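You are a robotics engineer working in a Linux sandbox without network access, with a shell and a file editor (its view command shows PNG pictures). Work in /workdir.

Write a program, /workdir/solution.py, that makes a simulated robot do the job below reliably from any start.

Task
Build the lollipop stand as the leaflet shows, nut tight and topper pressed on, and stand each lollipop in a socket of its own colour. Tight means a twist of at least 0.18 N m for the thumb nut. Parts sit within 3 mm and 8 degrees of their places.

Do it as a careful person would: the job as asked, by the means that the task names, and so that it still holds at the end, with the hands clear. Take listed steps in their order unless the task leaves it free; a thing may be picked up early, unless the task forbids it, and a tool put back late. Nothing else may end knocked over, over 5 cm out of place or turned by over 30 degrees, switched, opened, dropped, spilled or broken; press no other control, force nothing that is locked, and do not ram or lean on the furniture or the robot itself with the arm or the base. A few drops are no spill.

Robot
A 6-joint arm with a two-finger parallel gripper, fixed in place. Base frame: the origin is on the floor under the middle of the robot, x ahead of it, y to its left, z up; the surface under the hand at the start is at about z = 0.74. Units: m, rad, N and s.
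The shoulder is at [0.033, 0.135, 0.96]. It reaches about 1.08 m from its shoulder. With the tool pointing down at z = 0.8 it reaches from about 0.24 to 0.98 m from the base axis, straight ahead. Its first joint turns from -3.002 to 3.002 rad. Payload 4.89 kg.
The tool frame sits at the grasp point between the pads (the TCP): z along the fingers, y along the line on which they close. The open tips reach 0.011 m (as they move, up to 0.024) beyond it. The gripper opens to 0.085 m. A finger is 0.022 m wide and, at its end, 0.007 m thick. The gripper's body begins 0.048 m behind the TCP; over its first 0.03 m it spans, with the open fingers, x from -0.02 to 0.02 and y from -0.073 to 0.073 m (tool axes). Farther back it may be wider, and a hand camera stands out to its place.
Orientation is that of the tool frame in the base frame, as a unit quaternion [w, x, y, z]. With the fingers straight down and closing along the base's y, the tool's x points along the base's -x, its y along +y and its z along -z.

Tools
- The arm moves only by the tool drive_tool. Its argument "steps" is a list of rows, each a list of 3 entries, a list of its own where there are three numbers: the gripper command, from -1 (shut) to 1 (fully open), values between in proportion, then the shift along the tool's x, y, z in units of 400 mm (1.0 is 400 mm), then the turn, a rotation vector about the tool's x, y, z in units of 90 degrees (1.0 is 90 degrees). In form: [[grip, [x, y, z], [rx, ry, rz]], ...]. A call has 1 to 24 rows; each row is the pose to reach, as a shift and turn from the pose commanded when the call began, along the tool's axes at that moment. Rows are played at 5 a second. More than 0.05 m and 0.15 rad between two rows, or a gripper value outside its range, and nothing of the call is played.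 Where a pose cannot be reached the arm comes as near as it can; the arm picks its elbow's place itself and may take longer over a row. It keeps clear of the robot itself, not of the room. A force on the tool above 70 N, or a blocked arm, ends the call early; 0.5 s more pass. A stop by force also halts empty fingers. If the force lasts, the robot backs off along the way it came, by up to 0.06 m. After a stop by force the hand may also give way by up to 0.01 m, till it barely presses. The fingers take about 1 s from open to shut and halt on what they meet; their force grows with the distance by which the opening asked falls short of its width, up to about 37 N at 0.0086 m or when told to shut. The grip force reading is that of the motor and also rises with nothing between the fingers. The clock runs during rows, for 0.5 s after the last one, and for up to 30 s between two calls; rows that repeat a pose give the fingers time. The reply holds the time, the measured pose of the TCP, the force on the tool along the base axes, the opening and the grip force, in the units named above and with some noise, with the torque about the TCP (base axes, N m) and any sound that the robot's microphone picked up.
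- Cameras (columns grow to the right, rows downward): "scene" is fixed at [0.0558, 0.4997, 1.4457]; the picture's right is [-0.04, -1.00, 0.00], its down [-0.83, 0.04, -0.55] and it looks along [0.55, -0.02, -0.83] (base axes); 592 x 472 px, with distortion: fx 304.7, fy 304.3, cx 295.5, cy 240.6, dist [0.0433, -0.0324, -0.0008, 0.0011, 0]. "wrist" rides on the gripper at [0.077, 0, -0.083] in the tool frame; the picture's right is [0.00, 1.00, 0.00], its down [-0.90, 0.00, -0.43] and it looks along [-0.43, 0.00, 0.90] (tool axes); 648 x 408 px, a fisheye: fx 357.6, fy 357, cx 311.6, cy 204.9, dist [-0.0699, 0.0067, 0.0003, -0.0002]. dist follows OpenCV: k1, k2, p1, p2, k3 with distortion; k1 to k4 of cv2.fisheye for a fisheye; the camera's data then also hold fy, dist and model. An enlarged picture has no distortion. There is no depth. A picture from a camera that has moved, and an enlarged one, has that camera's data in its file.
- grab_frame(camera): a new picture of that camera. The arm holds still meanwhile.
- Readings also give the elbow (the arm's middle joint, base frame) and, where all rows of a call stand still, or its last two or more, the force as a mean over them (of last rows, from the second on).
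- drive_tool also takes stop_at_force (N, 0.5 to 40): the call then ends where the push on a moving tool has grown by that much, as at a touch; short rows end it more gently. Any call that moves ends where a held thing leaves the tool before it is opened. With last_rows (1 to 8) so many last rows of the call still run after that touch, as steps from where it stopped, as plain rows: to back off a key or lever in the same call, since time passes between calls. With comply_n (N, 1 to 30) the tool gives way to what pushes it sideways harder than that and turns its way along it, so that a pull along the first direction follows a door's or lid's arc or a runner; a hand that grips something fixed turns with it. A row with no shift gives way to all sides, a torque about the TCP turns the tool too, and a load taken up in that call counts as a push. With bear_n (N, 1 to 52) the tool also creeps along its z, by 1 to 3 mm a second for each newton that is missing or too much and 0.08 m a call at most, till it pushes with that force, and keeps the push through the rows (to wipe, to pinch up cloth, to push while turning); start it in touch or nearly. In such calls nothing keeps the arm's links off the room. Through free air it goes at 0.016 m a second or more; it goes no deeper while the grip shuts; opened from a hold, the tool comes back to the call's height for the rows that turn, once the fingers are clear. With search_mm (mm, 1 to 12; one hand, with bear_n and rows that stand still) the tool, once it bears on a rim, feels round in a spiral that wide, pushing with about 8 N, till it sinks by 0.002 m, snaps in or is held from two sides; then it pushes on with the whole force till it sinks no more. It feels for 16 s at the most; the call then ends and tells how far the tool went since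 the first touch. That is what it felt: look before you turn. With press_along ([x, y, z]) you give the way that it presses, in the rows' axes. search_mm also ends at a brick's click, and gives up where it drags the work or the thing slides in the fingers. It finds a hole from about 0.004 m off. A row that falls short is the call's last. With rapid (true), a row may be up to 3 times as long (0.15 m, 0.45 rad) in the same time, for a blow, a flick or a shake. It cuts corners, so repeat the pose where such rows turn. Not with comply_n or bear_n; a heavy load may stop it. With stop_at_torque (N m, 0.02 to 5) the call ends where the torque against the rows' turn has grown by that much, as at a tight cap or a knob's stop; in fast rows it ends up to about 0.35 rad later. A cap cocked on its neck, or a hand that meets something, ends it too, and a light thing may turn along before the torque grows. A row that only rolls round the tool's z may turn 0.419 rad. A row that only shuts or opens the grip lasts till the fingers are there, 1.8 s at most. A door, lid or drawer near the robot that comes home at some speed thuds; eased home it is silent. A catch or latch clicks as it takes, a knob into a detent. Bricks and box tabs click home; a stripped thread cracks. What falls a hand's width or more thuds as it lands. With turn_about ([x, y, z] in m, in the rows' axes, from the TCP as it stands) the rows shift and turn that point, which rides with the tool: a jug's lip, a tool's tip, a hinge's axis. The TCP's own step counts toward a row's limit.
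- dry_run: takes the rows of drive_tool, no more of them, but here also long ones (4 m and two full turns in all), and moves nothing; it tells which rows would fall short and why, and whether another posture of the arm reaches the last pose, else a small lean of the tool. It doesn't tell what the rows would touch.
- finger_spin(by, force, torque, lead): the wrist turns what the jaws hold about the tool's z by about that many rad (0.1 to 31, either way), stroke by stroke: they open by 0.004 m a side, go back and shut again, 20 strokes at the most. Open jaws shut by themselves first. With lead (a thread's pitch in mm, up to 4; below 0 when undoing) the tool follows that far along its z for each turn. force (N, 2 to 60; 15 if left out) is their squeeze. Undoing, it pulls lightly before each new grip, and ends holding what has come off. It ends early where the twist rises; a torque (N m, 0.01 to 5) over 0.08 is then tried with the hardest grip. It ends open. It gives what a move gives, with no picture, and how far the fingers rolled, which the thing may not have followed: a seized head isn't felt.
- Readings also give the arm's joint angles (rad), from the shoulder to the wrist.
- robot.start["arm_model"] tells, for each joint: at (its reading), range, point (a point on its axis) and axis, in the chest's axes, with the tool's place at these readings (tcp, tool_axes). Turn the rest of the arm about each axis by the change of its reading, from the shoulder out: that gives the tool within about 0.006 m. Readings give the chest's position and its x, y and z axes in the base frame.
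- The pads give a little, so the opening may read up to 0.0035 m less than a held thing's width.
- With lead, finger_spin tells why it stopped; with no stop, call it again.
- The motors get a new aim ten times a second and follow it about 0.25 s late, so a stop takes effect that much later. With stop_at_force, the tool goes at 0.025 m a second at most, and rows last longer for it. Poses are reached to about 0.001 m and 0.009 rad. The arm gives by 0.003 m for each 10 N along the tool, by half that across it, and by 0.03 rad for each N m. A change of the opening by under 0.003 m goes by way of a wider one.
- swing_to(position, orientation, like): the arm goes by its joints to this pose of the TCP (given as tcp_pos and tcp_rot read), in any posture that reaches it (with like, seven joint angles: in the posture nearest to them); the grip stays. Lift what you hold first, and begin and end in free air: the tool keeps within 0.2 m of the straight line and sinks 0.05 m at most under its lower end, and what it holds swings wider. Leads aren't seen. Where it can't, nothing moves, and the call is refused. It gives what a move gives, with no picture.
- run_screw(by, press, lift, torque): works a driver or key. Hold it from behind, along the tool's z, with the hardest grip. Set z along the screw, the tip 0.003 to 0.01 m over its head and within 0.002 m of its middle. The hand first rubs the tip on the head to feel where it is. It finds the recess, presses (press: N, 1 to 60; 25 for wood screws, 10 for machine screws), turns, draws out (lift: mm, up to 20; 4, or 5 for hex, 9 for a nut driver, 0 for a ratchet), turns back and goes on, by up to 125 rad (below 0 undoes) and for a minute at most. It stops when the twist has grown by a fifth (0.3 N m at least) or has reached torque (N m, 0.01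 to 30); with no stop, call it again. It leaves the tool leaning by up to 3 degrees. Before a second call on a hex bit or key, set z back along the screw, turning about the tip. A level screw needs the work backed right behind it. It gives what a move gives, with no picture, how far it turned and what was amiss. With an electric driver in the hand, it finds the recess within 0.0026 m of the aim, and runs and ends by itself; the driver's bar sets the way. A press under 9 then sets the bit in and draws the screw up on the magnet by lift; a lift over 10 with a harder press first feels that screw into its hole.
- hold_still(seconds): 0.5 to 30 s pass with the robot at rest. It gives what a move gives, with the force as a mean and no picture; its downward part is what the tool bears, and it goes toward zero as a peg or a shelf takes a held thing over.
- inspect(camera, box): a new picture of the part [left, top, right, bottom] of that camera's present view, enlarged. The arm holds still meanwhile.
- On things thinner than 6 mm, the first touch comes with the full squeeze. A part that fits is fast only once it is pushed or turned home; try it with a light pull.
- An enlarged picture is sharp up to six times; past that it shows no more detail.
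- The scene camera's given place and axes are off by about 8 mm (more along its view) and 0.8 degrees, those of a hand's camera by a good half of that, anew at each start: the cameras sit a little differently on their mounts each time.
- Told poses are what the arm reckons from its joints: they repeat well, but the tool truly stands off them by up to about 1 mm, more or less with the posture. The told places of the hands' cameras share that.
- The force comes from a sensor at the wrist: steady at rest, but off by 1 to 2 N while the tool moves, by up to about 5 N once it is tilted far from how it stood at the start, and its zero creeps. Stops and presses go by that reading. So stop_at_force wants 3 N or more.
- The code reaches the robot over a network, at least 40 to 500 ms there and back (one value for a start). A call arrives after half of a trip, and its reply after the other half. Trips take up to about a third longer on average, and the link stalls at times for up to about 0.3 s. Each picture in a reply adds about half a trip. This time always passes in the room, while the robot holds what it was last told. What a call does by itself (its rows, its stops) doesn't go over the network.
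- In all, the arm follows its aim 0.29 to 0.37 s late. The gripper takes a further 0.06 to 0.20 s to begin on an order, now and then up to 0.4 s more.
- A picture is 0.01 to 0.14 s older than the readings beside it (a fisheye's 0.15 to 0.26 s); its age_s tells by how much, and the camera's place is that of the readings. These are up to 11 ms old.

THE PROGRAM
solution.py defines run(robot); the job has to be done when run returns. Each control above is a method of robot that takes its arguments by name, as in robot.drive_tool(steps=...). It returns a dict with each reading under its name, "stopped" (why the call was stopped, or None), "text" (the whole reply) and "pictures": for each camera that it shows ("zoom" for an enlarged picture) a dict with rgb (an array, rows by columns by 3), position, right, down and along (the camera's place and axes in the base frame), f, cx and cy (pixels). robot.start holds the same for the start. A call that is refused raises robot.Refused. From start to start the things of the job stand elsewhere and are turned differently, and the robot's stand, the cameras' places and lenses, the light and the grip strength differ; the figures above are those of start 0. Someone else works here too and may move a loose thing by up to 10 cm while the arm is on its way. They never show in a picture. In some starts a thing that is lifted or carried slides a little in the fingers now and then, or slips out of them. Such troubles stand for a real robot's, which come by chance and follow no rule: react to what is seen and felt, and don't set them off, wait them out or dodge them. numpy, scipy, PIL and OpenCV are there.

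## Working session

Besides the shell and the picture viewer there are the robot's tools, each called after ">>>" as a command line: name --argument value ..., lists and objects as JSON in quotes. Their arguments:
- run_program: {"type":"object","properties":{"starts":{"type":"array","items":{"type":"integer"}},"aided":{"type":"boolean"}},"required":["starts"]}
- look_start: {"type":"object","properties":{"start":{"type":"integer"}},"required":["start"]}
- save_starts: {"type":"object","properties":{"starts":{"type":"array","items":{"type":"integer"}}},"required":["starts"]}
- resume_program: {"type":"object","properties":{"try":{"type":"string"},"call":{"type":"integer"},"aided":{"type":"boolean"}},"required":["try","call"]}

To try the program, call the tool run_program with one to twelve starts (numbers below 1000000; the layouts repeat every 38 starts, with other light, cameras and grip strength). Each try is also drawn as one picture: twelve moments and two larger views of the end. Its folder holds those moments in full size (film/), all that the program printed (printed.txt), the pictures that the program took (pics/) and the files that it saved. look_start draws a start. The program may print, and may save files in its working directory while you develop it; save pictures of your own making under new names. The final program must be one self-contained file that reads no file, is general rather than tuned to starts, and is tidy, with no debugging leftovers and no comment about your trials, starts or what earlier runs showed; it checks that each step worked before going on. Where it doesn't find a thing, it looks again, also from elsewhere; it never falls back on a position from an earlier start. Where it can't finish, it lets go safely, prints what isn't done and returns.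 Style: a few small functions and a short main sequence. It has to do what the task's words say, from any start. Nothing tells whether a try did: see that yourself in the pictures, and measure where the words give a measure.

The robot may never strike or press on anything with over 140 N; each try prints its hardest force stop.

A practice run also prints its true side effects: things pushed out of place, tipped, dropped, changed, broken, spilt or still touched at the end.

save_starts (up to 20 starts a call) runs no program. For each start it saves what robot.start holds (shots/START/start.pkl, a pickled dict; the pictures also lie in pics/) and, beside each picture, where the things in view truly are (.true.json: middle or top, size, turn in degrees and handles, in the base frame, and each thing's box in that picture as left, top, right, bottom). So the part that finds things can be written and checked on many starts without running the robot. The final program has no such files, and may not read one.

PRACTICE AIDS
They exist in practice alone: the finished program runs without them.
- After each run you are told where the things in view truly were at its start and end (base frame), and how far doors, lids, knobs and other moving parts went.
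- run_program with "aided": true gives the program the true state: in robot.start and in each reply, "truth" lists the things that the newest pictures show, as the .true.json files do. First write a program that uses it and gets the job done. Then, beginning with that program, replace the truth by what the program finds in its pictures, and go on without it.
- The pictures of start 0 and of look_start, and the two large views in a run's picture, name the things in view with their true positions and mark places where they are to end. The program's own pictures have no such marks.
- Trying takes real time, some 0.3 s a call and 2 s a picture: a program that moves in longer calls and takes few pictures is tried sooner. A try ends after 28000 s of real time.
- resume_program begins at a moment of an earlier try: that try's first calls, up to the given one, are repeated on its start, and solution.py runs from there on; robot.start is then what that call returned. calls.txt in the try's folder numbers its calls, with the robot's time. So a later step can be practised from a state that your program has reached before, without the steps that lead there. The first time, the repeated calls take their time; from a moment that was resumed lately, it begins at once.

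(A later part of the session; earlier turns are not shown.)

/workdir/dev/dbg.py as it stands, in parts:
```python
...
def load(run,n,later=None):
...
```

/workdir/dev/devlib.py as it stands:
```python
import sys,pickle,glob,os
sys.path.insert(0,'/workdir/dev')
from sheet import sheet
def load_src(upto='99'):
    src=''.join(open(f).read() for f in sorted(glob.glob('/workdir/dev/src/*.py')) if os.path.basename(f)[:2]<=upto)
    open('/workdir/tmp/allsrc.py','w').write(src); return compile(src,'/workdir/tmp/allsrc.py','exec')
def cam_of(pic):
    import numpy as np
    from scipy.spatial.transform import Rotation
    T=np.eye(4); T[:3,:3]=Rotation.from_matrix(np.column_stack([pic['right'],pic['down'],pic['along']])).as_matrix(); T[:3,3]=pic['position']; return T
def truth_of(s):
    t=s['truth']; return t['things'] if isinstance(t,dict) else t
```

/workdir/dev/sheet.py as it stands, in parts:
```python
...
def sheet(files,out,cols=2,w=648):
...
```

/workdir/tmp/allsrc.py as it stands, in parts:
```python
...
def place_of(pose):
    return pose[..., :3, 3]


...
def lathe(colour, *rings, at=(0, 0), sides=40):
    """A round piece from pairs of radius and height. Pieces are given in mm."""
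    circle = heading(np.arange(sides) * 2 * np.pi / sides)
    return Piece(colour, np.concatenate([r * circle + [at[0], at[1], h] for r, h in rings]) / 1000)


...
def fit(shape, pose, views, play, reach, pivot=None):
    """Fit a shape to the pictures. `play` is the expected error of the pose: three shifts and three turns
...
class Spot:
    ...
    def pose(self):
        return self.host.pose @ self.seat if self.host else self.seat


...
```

View /workdir/tmp/a.png

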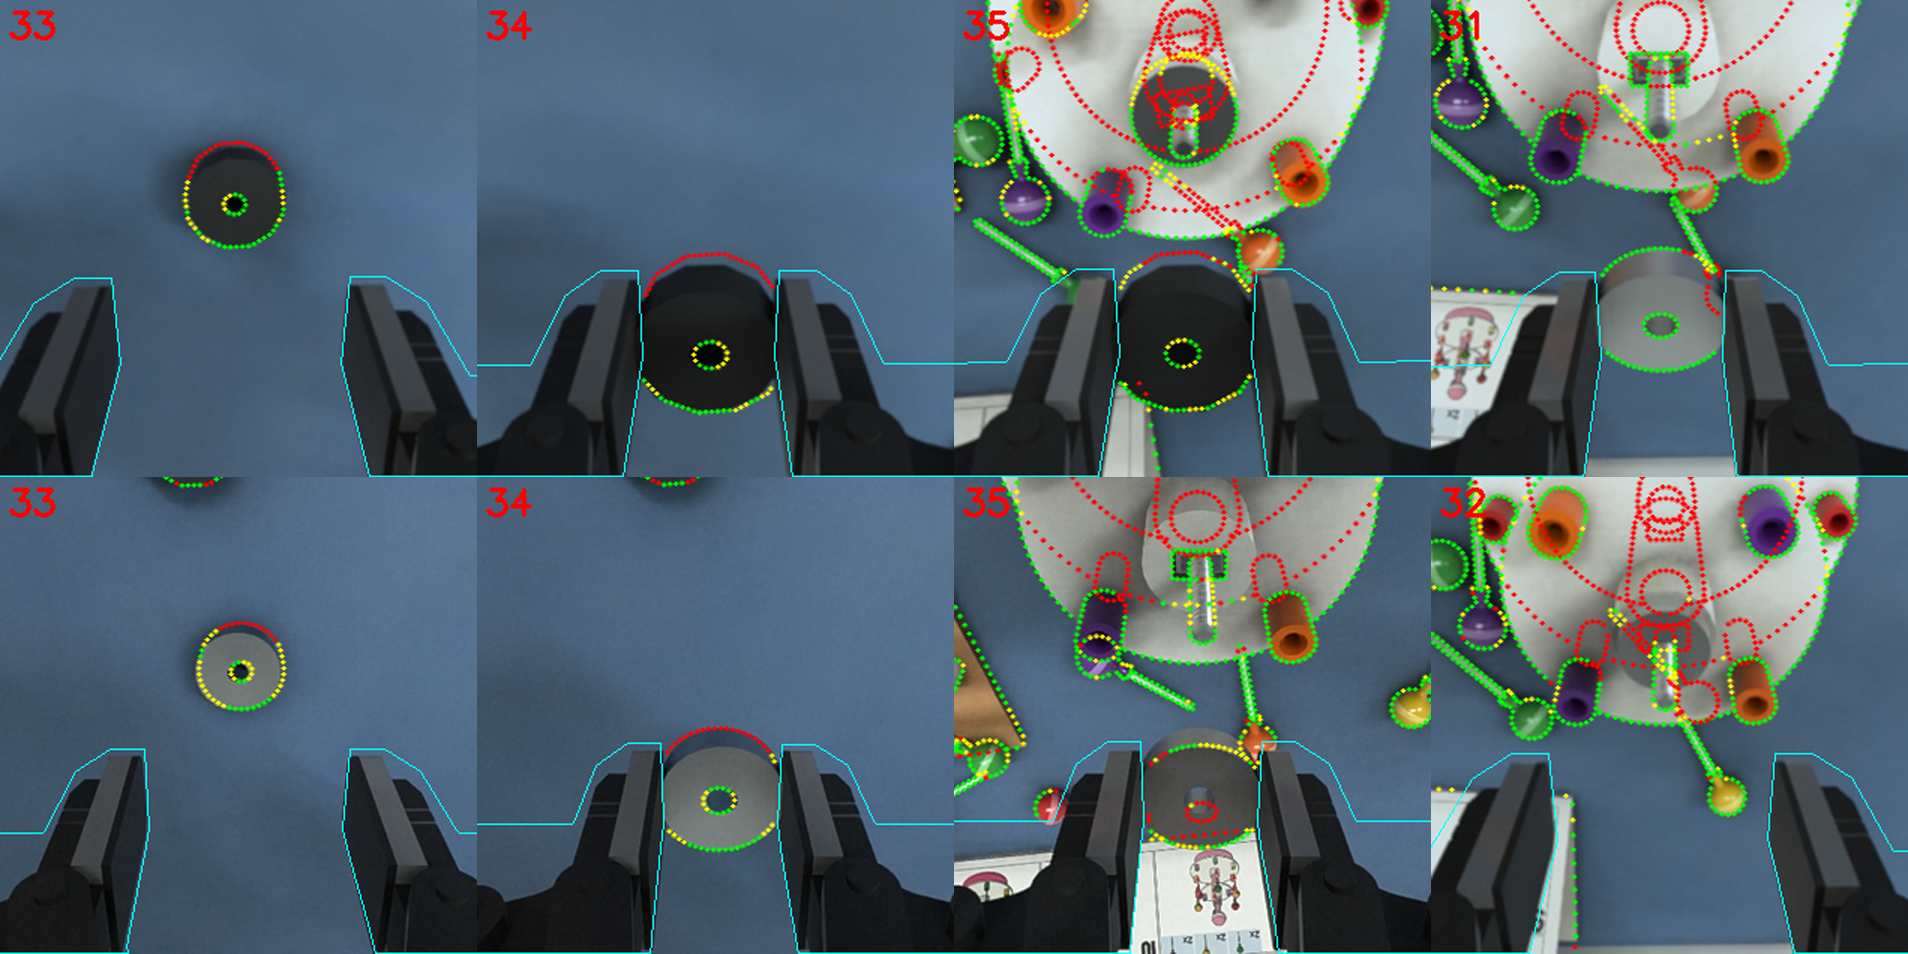

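```bash
cd /workdir/dev; python3 - <<'E'
from dbg import *
A=pickle.load(open('../runs/007_start0/shots.pkl','rb'))
ims=[np.clip(A[i]['pic']['rgb'][:,:,::-1].astype('f')**.7*5.5,0,255).astype('u1') for i in (20,22,18)]
sheet(ims,'../tmp/a.png',3,520)
for n in (34,35,36):
  arm,sc,v=load('013_start0',n); a0=load('013_start0',34)[0]; pose=arm.pose@a0.held.pose
  for h in (2,3,3.5,4,4.5,5):
    sh=[lathe("black",(14.75,h),(14.75,14)),lathe("hole",(3.27,14))]
    p,s=fit(sh,pose,[v],(.002,.001,.002,1e-6,1e-6,1e-6),.003); print(n,h,round(s,2),(place_of(inv(arm.pose)@p)-place_of(a0.held.pose))*1e3,end='; ')
  print()
E
```

```text
34 2 0.6 [-0.4 -0.8  0.5]; 34 3 0.62 [-0.4 -0.8  0.5]; 34 3.5 0.61 [-0.4 -0.8  0.5]; 34 4 0.61 [-0.4 -0.8  0.5]; 34 4.5 0.62 [-0.4 -0.8  0.5]; 34 5 0.61 [-0.4 -0.8  0.5]; 
35 2 0.62 [-0.8 -0.6  0.5]; 35 3 1.0 [-1.6 -0.6  1.2]; 35 3.5 1.0 [-1.4 -0.6  1. ]; 35 4 1.0 [-1.  -0.6  0.6]; 35 4.5 1.0 [-0.5 -0.6  0.2]; 35 5 1.0 [-0.  -0.5 -0.3]; 
36 2 0.73 [-0.8 -0.8  1. ]; 36 3 0.97 [-1.  -0.7  1.2]; 36 3.5 0.94 [-0.9 -0.7  1. ]; 36 4 0.94 [-0.5 -0.7  0.7]; 36 4.5 0.94 [-0.2 -0.7  0.4]; 36 5 0.91 [ 0.1 -0.7  0.1]; 
```

View /workdir/tmp/a.png

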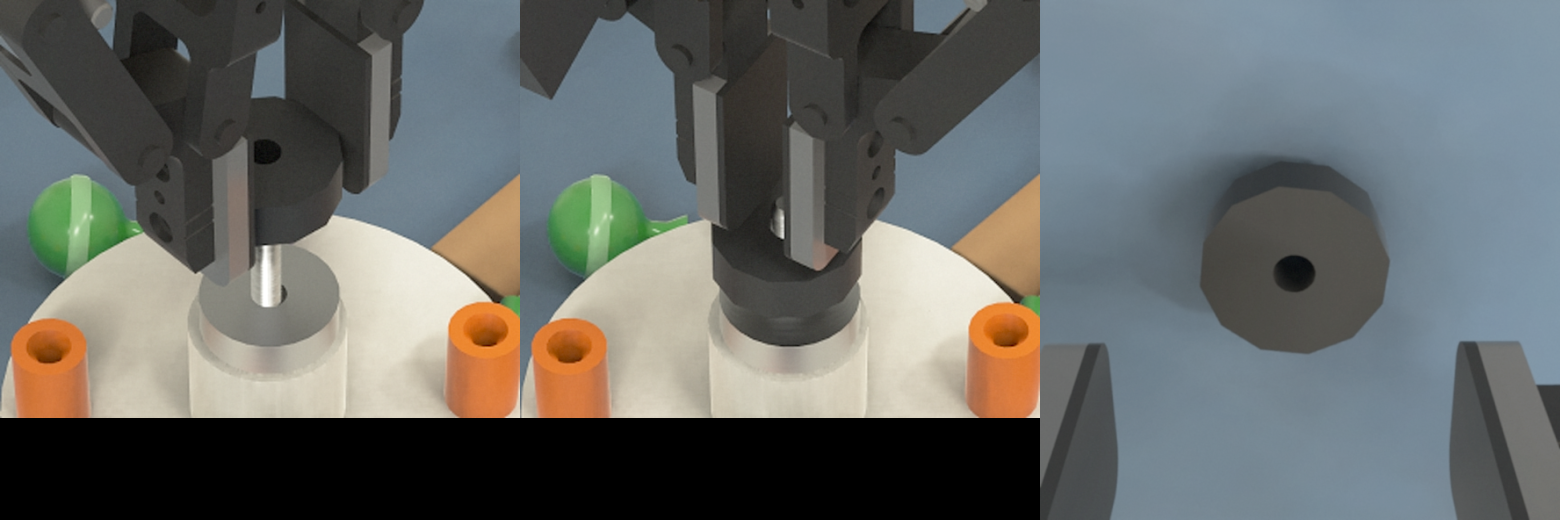

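```bash
cd /workdir; ls dev dev/src runs | head -80; wc -l dev/src/*.py
```

```text
dev:
build.sh
colors.py
dbg.py
devlib.py
edit.py
ortho_scene.py
p2.py
probe_head.py
probe_kin.py
probe_lib.py
sheet.py
src
t_cal.py
t_cal2.py
t_cmd.py
t_det.py
t_dims.py
t_dims2.py
t_foot.py
t_hand.py
t_post.py
t_tip2.py
t_tips.py
x_debug.py
x_survey.py

dev/src:
00_head.py
10_models.py
20_vision.py
30_detect.py
40_plan.py
50_arm.py
55_scene.py
60_job.py

runs:
003_start0
004_start0
005_start30
005_start35
005_start4
005_start5
006_start0
006_start1
006_start15
006_start19
006_start2
006_start27
006_start29
006_start3
006_start31
006_start33
006_start35
006_start9
007_start0
008_start0
009_start0
010_start0
011_start0
011_start20
011_start5
012_start0
013_start0
013_start1
  109 dev/src/00_head.py
  173 dev/src/10_models.py
  191 dev/src/20_vision.py
  196 dev/src/30_detect.py
  208 dev/src/40_plan.py
  116 dev/src/50_arm.py
  157 dev/src/55_scene.py
  263 dev/src/60_job.py
 1413 total
```

```bash
cd /workdir/dev/src; cat 00_head.py 10_models.py 20_vision.py
```

```text
"""Build the lollipop stand as the leaflet shows and stand the lollipops in their sockets.

Parts are found with the wrist camera: colours give a first guess and a model of each part is
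then fitted to the edges in the pictures. Poses are 4 x 4 matrices in the base frame; a part's
own z runs along its axis, from the end that goes down in the finished stand.
"""
from collections import namedtuple
from copy import copy
from dataclasses import dataclass
from functools import lru_cache, reduce
from itertools import product

import cv2
import numpy as np
from numpy.linalg import inv
from scipy.ndimage import maximum_filter1d
from scipy.optimize import least_squares
from scipy.spatial.transform import Rotation

cv2.setNumThreads(1)


class Trouble(Exception):
    """A step did not work."""


# ---------------------------------------------------------------- geometry

UP = np.array([0.0, 0.0, 1.0])
TABLE = 0.74


def unit(v):
    v = np.asarray(v, float)
    return v / np.maximum(np.linalg.norm(v, axis=-1, keepdims=True), 1e-12)


def heading(angle):
    angle = np.asarray(angle, float)
    return np.stack([np.cos(angle), np.sin(angle), 0 * angle], -1)


def bearing(v):
    return np.arctan2(v[..., 1], v[..., 0])


def angle_between(a, b):
    return np.arccos(np.clip((unit(a) * unit(b)).sum(-1), -1, 1))


def turn(rotvec):
    return Rotation.from_rotvec(rotvec).as_matrix()


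def rotvec_of(matrix):
    return Rotation.from_matrix(matrix).as_rotvec()


def swing(a, b):
    """The least rotation that takes direction a to direction b."""
    return turn(unit(np.cross(a, b)) * angle_between(a, b)[..., None])


def frame(place, axes=np.eye(3)):
    place, axes = np.asarray(place, float), np.asarray(axes, float)
    pose = np.zeros(np.broadcast_shapes(place.shape[:-1], axes.shape[:-2]) + (4, 4))
    pose[..., :3, :3], pose[..., :3, 3], pose[..., 3, 3] = axes, place, 1
    return pose


def place_of(pose):
    return pose[..., :3, 3]


def axis_of(pose):
    return pose[..., :3, 2]


def shifted(pose, by):
    return frame(place_of(pose) + by, pose[..., :3, :3])


def apply(pose, points):
    return np.asarray(points) @ np.swapaxes(pose[..., :3, :3], -1, -2) + pose[..., None, :3, 3]


def along(pose, height):
    """The point at this height on a pose's own z axis."""
    return place_of(pose) + height * axis_of(pose)


def spun(pose, angles):
    """The pose turned about its own axis by each of these angles."""
    return pose @ frame(np.zeros(3), turn(np.multiply.outer(angles, UP)))


def tilt_of(pose):
    return angle_between(axis_of(pose), UP)


def twist(six):
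    return frame(six[:3], turn(six[3:]))


def apart(a, b):
    """The level distance between points."""
    return np.linalg.norm((np.asarray(a) - b)[..., :2], axis=-1)



# ---------------------------------------------------------------- the parts

Piece = namedtuple("Piece", "colour points")  # convex; one without a colour only hides and obstructs


def lathe(colour, *rings, at=(0, 0), sides=40):
    """A round piece from pairs of radius and height. Pieces are given in mm."""
    circle = heading(np.arange(sides) * 2 * np.pi / sides)
    return Piece(colour, np.concatenate([r * circle + [at[0], at[1], h] for r, h in rings]) / 1000)


def ball(colour, radius, height):
    return lathe(colour, *[(radius * np.sin(a), height - radius * np.cos(a)) for a in np.linspace(0.1, 3.04, 17)])


def block(colour, xs, ys, zs):
    return Piece(colour, np.array(list(product(xs, ys, zs))) / 1000)


@dataclass(eq=False)
class Kind:
    name: str
    shape: list
    colour: str = None  # it is first spotted as a round patch of this colour ...
    radius: float = 0  # ... and this radius, ...
    middle: float = 0  # ... at this height on its axis
    width: float = 0  # between the pads, ...
    grip: float = 0  # ... at this height on its axis
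    lying: tuple = None  # the tilt of its axis and the height of its middle when it lies on its side
    keyed: bool = False  # its turn about its axis matters, up to half a turn
    sockets: tuple = ()  # colour and mouth of each
    count: int = 1

    @property
    def length(self):
        return max(piece.points[:, 2].max() for piece in self.shape)


@dataclass(eq=False)
class Thing:
    kind: Kind
    pose: np.ndarray
    score: float = 1.0

    @property
    def middle(self):
        return along(self.pose, self.kind.middle)

    @property
    def pieces(self):
        return [Piece(piece.colour, apply(self.pose, piece.points)) for piece in self.kind.shape]


def solids_of(things):
    return [piece.points for thing in things for piece in thing.pieces]


def tier(name, radius, ring, first, colours):
    spots = ring * heading(np.radians(first) + np.arange(2 * len(colours)) * np.pi / len(colours))
    shape = [lathe("white", (radius, 0), (radius, 5), sides=96), lathe(None, (16, 5), (16, 30)),
             block("hole", (-7.5, 7.5), (-4.5, 4.5), (30,))]
    shape += [lathe(colour, (7.2, 5), (7.2, 25), at=spot) for colour, spot in zip(2 * colours, spots)]
    return Kind(name, shape, "white", radius / 1000, 0.005, 0.032, 0.021, keyed=True,
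                sockets=tuple(zip(2 * colours, spots / 1000 + 0.025 * UP)))


def sleeve(name, length, grip):
    shape = [lathe("pink", (13.5, 0), (13.5, length)), lathe("hole", (8.5, length))]
    return Kind(name, shape, "pink", 0.0135, length / 2000, 0.027, grip, (np.pi / 2, 0.0135))


def lollipop(colour):
    shape = [ball(colour, 13, 81), lathe(colour, (4.7, 58), (2.5, 67)), lathe("grey", (1.3, 0), (2, 0.7), (2, 58))]
    return Kind(colour + " lollipop", shape, colour, 0.013, 0.081, 0.027, 0.081, (1.434, 0.0132), count=2)


def rack():
    spots = 62 * np.array([(x, y, 0) for y in (-1, 0, 1) for x in (-1.5, -0.5, 0.5, 1.5) if y < 1 or abs(x) < 1])
    shape = [block("wood", (-109, 109), (-79.5, 79.5), (0, 8)), block(None, (-14, 14), (-104, 104), (0, 6))]
    shape += [lathe("white", (6.3, 8), (6.3, 29.5), at=spot) for spot in spots]
    return Kind("rack", shape, sockets=tuple(("white", spot / 1000 + 0.0295 * UP) for spot in spots))


DISC = lathe("pink", (70, 2), (70, 8.5), (69.55, 9.55), (68.5, 10), sides=96)
POST_END = [block("metal", (-7, 7), (-4, 4), (158.5,)), lathe("metal", (3, 160), (3, 193), (2, 194))]
FOOT = Kind("foot", [DISC, block(None, (-7, 7), (-4, 4), (10, 160)), POST_END[1]], "pink", 0.07, 0.01, keyed=True)
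SHORT_SLEEVE = sleeve("short sleeve", 22, 0.013)
LONG_SLEEVE = sleeve("long sleeve", 60, 0.036)
LARGE_TIER = tier("large tier", 88, 76, 0, ["red", "yellow", "green"])
SMALL_TIER = tier("small tier", 55, 44, 45, ["purple", "orange"])
COLLAR = Kind("collar", [lathe("grey", (14, 0), (14, 8)), lathe("hole", (3.5, 8))],
              "grey", 0.014, 0.004, 0.028, 0.006, (np.pi / 2, 0.014))
NUT = Kind("thumb nut", [lathe("black", (15, 0), (15, 14), sides=12), lathe("hole", (3.27, 14))],
           "black", 0.015, 0.007, 0.0295, 0.008, (np.pi / 2, 0.015))
TOPPER = Kind("topper", [ball("pink", 24, 52), lathe("white", (25.2, 48.5), (25.2, 55.5)), lathe("pink", (8, 0), (8, 30))],
              "pink", 0.024, 0.052, 0.048, 0.052, (1.27, 0.024))
LOLLIPOPS = {colour: lollipop(colour) for colour in ("green", "yellow", "red", "orange", "purple")}
RACK = rack()
TRAY = Kind("tray", [block("wood", (-137, 137), (-25.5, 25.5), (0, 8)), block(None, (-160, 160), (-14, 14), (0, 6)),
                     block(None, (-118, 118), (-9, 9), (0, 15))])
LEAFLET = Kind("leaflet", [Piece("white", np.array([
    (x, 0.097 + side * 0.097 * (1 - rise), 0.266 * rise) for x in (-0.218, 0.218) for side in (-1, 1)
    for rise in (step / 6, (step + 1) / 6)])) for step in range(6)])
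WALL = Kind("wall", [block(None, (-2000, 2000), (190, 2000), (0, 1500))])

# The leaflet's order, with the height above the table at which each part comes to rest on the post.
STACK = {SHORT_SLEEVE: 0.018, LARGE_TIER: 0.04, LONG_SLEEVE: 0.07, SMALL_TIER: 0.13, COLLAR: 0.16, NUT: 0.174,
         TOPPER: 0.185}
LOOSE = list(STACK) + list(LOLLIPOPS.values())
POST_TOP, STUD_TOP, NUT_TIGHT, SOCKET_DEPTH = 0.16, 0.194, 0.1675, 0.02


# ---------------------------------------------------------------- the arm and the hand

SHOULDER = np.array([0.06, 0.0, 0.96])
UPPER_ARM, FOREARM, WRIST_SIDE, WRIST_LINK, HAND = 0.425, 0.392, 0.134, 0.100, 0.2418
FULL_GAP, PAD_HALF = 0.085, 0.011

Posture = namedtuple("Posture", "reach span roll links")


def wrist_axes(place, z):
    """The wrist's centre from the shoulder, the arm's outward direction, and that of the last link."""
    wrist = place - HAND * z - SHOULDER
    pan = bearing(wrist) - np.arcsin(WRIST_SIDE / np.maximum(apart(wrist, 0), WRIST_SIDE))
    return wrist, heading(pan), unit(np.cross(z, heading(pan + np.pi / 2)))


def posture(tool):
    """How far the arm stretches for a tool pose, its last joint's angle, and points along its links."""
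    wrist, out, link = wrist_axes(place_of(tool), axis_of(tool))
    bend, side = wrist - WRIST_LINK * link, np.cross(UP, out)
    end = bend - WRIST_SIDE * side
    reach = np.linalg.norm(end, axis=-1, keepdims=True)
    share = np.clip((reach ** 2 + UPPER_ARM ** 2 - FOREARM ** 2) / (2 * reach * UPPER_ARM), -1, 1)
    elbow = UPPER_ARM * (share * unit(end) + np.sqrt(1 - share ** 2) * np.cross(unit(end), side))
    links = [wrist + 0.05 * axis_of(tool), wrist, bend, *np.linspace(end, elbow, 6), elbow + WRIST_SIDE * side]
    roll = np.arctan2((tool[..., :3, 1] * link).sum(-1), -(tool[..., :3, 0] * link).sum(-1))
    return Posture(reach[..., 0], (end * out).sum(-1), roll, np.stack(links, -2) + SHOULDER)


def tool_pose(place, z, roll):
    """The tool pose with this direction of the fingers and this angle of the last joint."""
    link = wrist_axes(place, z)[2]
    x = -np.cos(roll)[..., None] * link - np.sin(roll)[..., None] * np.cross(z, link)
    return frame(place, np.stack([x, np.cross(z, x), np.broadcast_to(z, x.shape)], -1))


def tip_reach(gap):
    """How far the fingertips stand out beyond the TCP."""
    return np.sqrt(0.0574 ** 2 - (gap / 2 - 0.0057) ** 2) - 0.033


def loft(*ends):
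    """The corners of a solid between two rectangles, each as (x from, x to, y from, y to, z) in mm."""
    return np.array([[[(x, y, end[4]) for y in end[2:4]] for x in end[:2]] for end in ends]) / 1000


def finger_solids(gap):
    y, z = 500 * gap, 1000 * tip_reach(gap)
    cuts = [(-11, 11, y, y + 7.5, z), (-11, 11, y, y + 13, z - 9), (-11, 11, y, y + 14, z - 30),
            (-11, 11, y, y + 20, z - 38)]
    finger = [loft(a, b) for a, b in zip(cuts, cuts[1:])]
    finger.append(loft((-19.5, 19.5, y + 1, y + 30, z - 39), (-19.5, 19.5, 6, 74, -70)))
    return finger + [solid * [1, -1, 1] for solid in finger]


BODY_SOLIDS = [loft((-20, 20, -70, 70, -62), (-20, 20, -70, 70, -95)),
               loft((-32, 32, -38, 38, -68), (-42, 42, -42, 42, -150)),
               loft((-57, -35, -24, 24, -88), (-57, -35, -24, 24, -135))]
CAMERA_SOLIDS = [loft((63, 103, -17, 17, -76), (63, 103, -17, 17, -118)),
                 loft((35, 70, -9, 9, -88), (35, 70, -9, 9, -112))]
# ---------------------------------------------------------------- pictures and model fitting

TABLE_RGB = np.array([75.0, 98.0, 122.0], np.float32)
HUES = {  # hue and its tolerance (degrees), least saturation
    "table": (-123, 30, 0.055), "wood": (58, 9, 0.11), "pink": (3, 12, 0.11), "red": (25, 10, 0.22),
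    "orange": (43, 8, 0.2), "yellow": (79, 12, 0.15), "green": (155, 35, 0.1), "purple": (-58, 24, 0.1)}


def white_balance(pictures):
    """Gains that give the table's blue its usual colour."""
    rgb = np.float32([cv2.blur(picture["rgb"], (3, 3))[::4, ::4] for picture in pictures]).reshape(-1, 3)
    blueness = (rgb[:, 2] - rgb[:, 0]) / (rgb.sum(1) + 1)
    return TABLE_RGB / np.median(rgb[(blueness > min(0.06, np.percentile(blueness, 90))) & (rgb.sum(1) > 100)], 0)


class View:
    """A picture with its camera's pose, corrected by `fix`; `blind` marks what is hidden."""

    def __init__(self, picture, balance, fix=np.eye(4)):
        self.rgb = picture["rgb"].astype(np.float32) * balance
        axes = np.column_stack([picture[name] for name in ("right", "down", "along")])
        self.camera, self.f = frame(picture["position"], turn(rotvec_of(axes))) @ fix, picture["f"]
        self.middle = np.array([picture["cx"], picture["cy"]])
        self.blind = np.zeros(self.rgb.shape[:2], np.uint8)
        smooth = cv2.GaussianBlur(self.rgb, (0, 0), 0.8)
        light = smooth.mean(2)
        r, g, b = np.moveaxis(smooth / (3 * light[..., None] + 6), 2, 0)
        saturation, hue = cv2.cartToPolar(r - g, (r + g) / 2 - b, angleInDegrees=True)
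        masks = {name: (abs((hue - mean + 180) % 360 - 180) < spread) & (saturation > least)
                 for name, (mean, spread, least) in HUES.items()}
        table = masks["table"]
        self.level = np.median(light[table]) if table.mean() > 0.03 else 0.5 * np.percentile(light, 90)
        plain = (saturation < 0.1) & ~table
        masks["white"] = plain & (light > 0.9 * self.level)
        masks["grey"] = plain & (light > 0.55 * self.level)
        masks["black"] = plain & (light < 0.62 * self.level)
        masks["metal"] = ~table & ~masks["pink"]
        self.masks = {name: mask.astype(np.float32) for name, mask in masks.items()}

    def behind(self, solids):
        """The same view with what these convex solids cover left out."""
        view = copy(self)
        view.blind = self.blind.copy()
        for points in solids:
            pixels = self.project(points.reshape(-1, 3)).clip(-9000, 9000)
            cv2.fillConvexPoly(view.blind, cv2.convexHull(pixels.round().astype(np.int32)), 1)
        return view

    def moved(self, fix):
        view = copy(self)
        view.camera = self.camera @ fix
        return view

    def depth(self, points):
        return (points - place_of(self.camera)) @ axis_of(self.camera)

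    def project(self, points):
        local = (points - place_of(self.camera)) @ self.camera[:3, :3]
        return self.f * local[..., :2] / np.maximum(local[..., 2:], 0.01) + self.middle

    def lift(self, pixels, height):
        """The points at this height that the pixels show."""
        flat = (np.asarray(pixels) - self.middle) / self.f
        rays = np.concatenate([flat, np.ones_like(flat[..., :1])], -1) @ self.camera[:3, :3].T
        eye = place_of(self.camera)
        return eye + rays * (height - eye[2]) / np.minimum(rays[..., 2:], -0.05)

    def scale(self, point):
        """Pixels for a metre at this point."""
        return self.f / max(self.depth(point), 0.01)

    def shows(self, points):
        return sample(1 - self.blind, self.project(points)) > 0.99


def sample(image, pixels):
    """The image's values at these pixels; zero outside it."""
    flat = np.asarray(pixels, np.float32).reshape(-1, 2)
    grid = np.pad(flat, ((0, -len(flat) % 256 or 256), (0, 0))).reshape(-1, 256, 2)
    values = cv2.remap(np.asarray(image, np.float32), grid, None, cv2.INTER_LINEAR)
    return values.reshape(-1, *image.shape[2:])[:len(flat)].reshape(np.shape(pixels)[:-1] + image.shape[2:])


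def silhouette(view, pose, piece):
    """The corners of a convex piece's outline: in the piece's frame, and in the picture."""
    pixels = view.project(apply(pose, piece.points))
    corners = cv2.convexHull(pixels.astype(np.float32), returnPoints=False).ravel()
    return piece.points[corners], pixels[corners]


def sides(polygon):
    """Outward normals and lengths of a convex polygon's sides."""
    steps = np.roll(polygon, -1, 0) - polygon
    return unit(steps[:, ::-1] * [1, -1]), np.linalg.norm(steps, axis=1)


def outline(view, pose, shape):
    """For each coloured piece: visible points of its outline, with their normals in the picture."""
    hulls = [silhouette(view, pose, piece) for piece in shape]
    covers = []
    for corners, polygon in hulls:
        nearness = 1 / np.maximum(view.depth(apply(pose, corners)), 0.01)
        plane = np.linalg.lstsq(np.c_[polygon, np.ones(len(polygon))], nearness, rcond=None)[0]
        normals = sides(polygon)[0]
        covers.append((normals, (normals * polygon).sum(1), plane, polygon.min(0) - 2, polygon.max(0) + 2))
    for piece, (corners, polygon), own in zip(shape, hulls, covers):
        if piece.colour is None or len(polygon) < 3:
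            continue
        normals, lengths = sides(polygon)
        ends = np.cumsum(lengths)
        count = int(np.clip(ends[-1] / 4, 12, 120))
        marks = (np.arange(count) + 0.5) * ends[-1] / count
        side = np.searchsorted(ends, marks)
        share = ((ends[side] - marks) / lengths[side])[:, None]
        points = share * corners[side] + (1 - share) * corners[(side + 1) % len(corners)]
        world = apply(pose, points)
        pixels, depth = view.project(world), view.depth(world)
        seen = sample(1 - view.blind, pixels + 3 * normals[side]) * sample(1 - view.blind, pixels) > 0.99
        for other, (walls, limits, plane, low, high) in zip(shape, covers):
            if other is not piece and (low < own[4]).all() and (high > own[3]).all():
                inside = (pixels @ walls.T - limits).max(1) < 1.5
                behind = (pixels @ plane[:2] + plane[2]) * (depth - 0.0005) > 1
                seen &= ~(inside & (behind | (other.colour == piece.colour)))
        if seen.any():
            yield piece.colour, points[seen], pixels[seen], normals[side][seen]


def find_edges(view, colour, pixels, normals, reach):
    """How far along each normal the colour ends, and whether a clear edge lies there."""
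    offsets = np.arange(-reach - 4, reach + 4.1, 0.5)
    lines = pixels[:, None] + offsets[:, None] * normals[:, None]
    rgb = sample(view.rgb, lines)
    change = np.zeros(lines.shape[:2])
    change[:, 2:-2] = np.linalg.norm(rgb[:, 4:] - rgb[:, :-4], axis=2) / view.level
    if colour == "hole":
        light = np.log(rgb.mean(2) + 8)
        gate = np.clip(3 * (np.roll(light, -4, 1) - np.roll(light, 4, 1)), 0, 1)
    else:
        share = cv2.blur(sample(view.masks[colour], lines), (5, 1))
        gate = np.roll(share, 5, 1) * (1 - 0.6 * np.roll(share, -5, 1))
    score = np.sqrt(change) * (gate + 0.03) * (1 - 0.4 * (offsets / (reach + 4)) ** 2)
    rows = np.arange(len(pixels))[:, None]
    best = score[:, 8:-8].argmax(1)[:, None] + 8
    near = best + np.arange(-3, 4)
    around = near[rows, change[rows, near].argmax(1)[:, None]] + np.arange(-3, 4)
    weights = np.maximum(change[rows, around] - 0.6 * change[rows, around].max(1, keepdims=True), 0) + 1e-9
    clear = (gate[rows, best] > 0.3) & (change[rows, best] > 0.1)
    return (weights * offsets[around]).sum(1) / weights.sum(1), clear[:, 0]


Edges = namedtuple("Edges", "view points normals marks clear")


def match_edges(view, pose, shape, reach):
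    """Pair the model's outline with the picture's edges, up to `reach` metres from it."""
    pixels_off = int(np.clip(reach * view.scale(place_of(pose)), 2, 45))
    parts = [(np.zeros((0, 3)), np.zeros((0, 2)), np.zeros(0), np.zeros(0, bool))]
    for colour, points, pixels, normals in outline(view, pose, shape):
        offsets, clear = find_edges(view, colour, pixels, normals, pixels_off)
        parts.append((points, normals, (pixels * normals).sum(1) + offsets, clear))
    return Edges(view, *map(np.concatenate, zip(*parts)))


def misses(edges, pose):
    return (edges.view.project(apply(pose, edges.points)) * edges.normals).sum(1) - edges.marks


def fit(shape, pose, views, play, reach, pivot=None):
    """Fit a shape to the pictures. `play` is the expected error of the pose: three shifts and three turns
    along its own axes or those of a pivot. Returns the pose with the share of outline that matched."""
    start = pose if pivot is None else pivot
    back, state, play = inv(start) @ pose, np.zeros(6), np.asarray(play, float)
    for stage in np.geomspace(reach, 0.001, 4):
        matches = [match_edges(view, pose, shape, stage) for view in views]
        clear = np.concatenate([edges.clear for edges in matches])
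        soft = np.concatenate([np.full(len(edges.clear), max(0.6, 0.3 * stage * edges.view.scale(place_of(pose))))
                               for edges in matches])

        def errors(six):
            moved = start @ twist(six * play) @ back
            return np.concatenate([misses(edges, moved) for edges in matches])

        for _ in range(3):
            error = errors(state)
            slope = np.stack([(errors(state + 1e-3 * step) - error) / 1e-3 for step in np.eye(6)], 1)
            weight = 0.3 * clear / (1 + (error / soft) ** 2) ** 2
            state -= np.linalg.solve(slope.T @ (slope * weight[:, None]) + np.eye(6), slope.T @ (weight * error) + state)
        pose = start @ twist(state * play) @ back
    return pose, float((clear & (abs(errors(state)) < 2 * soft)).sum() / max(len(clear), 25))
```

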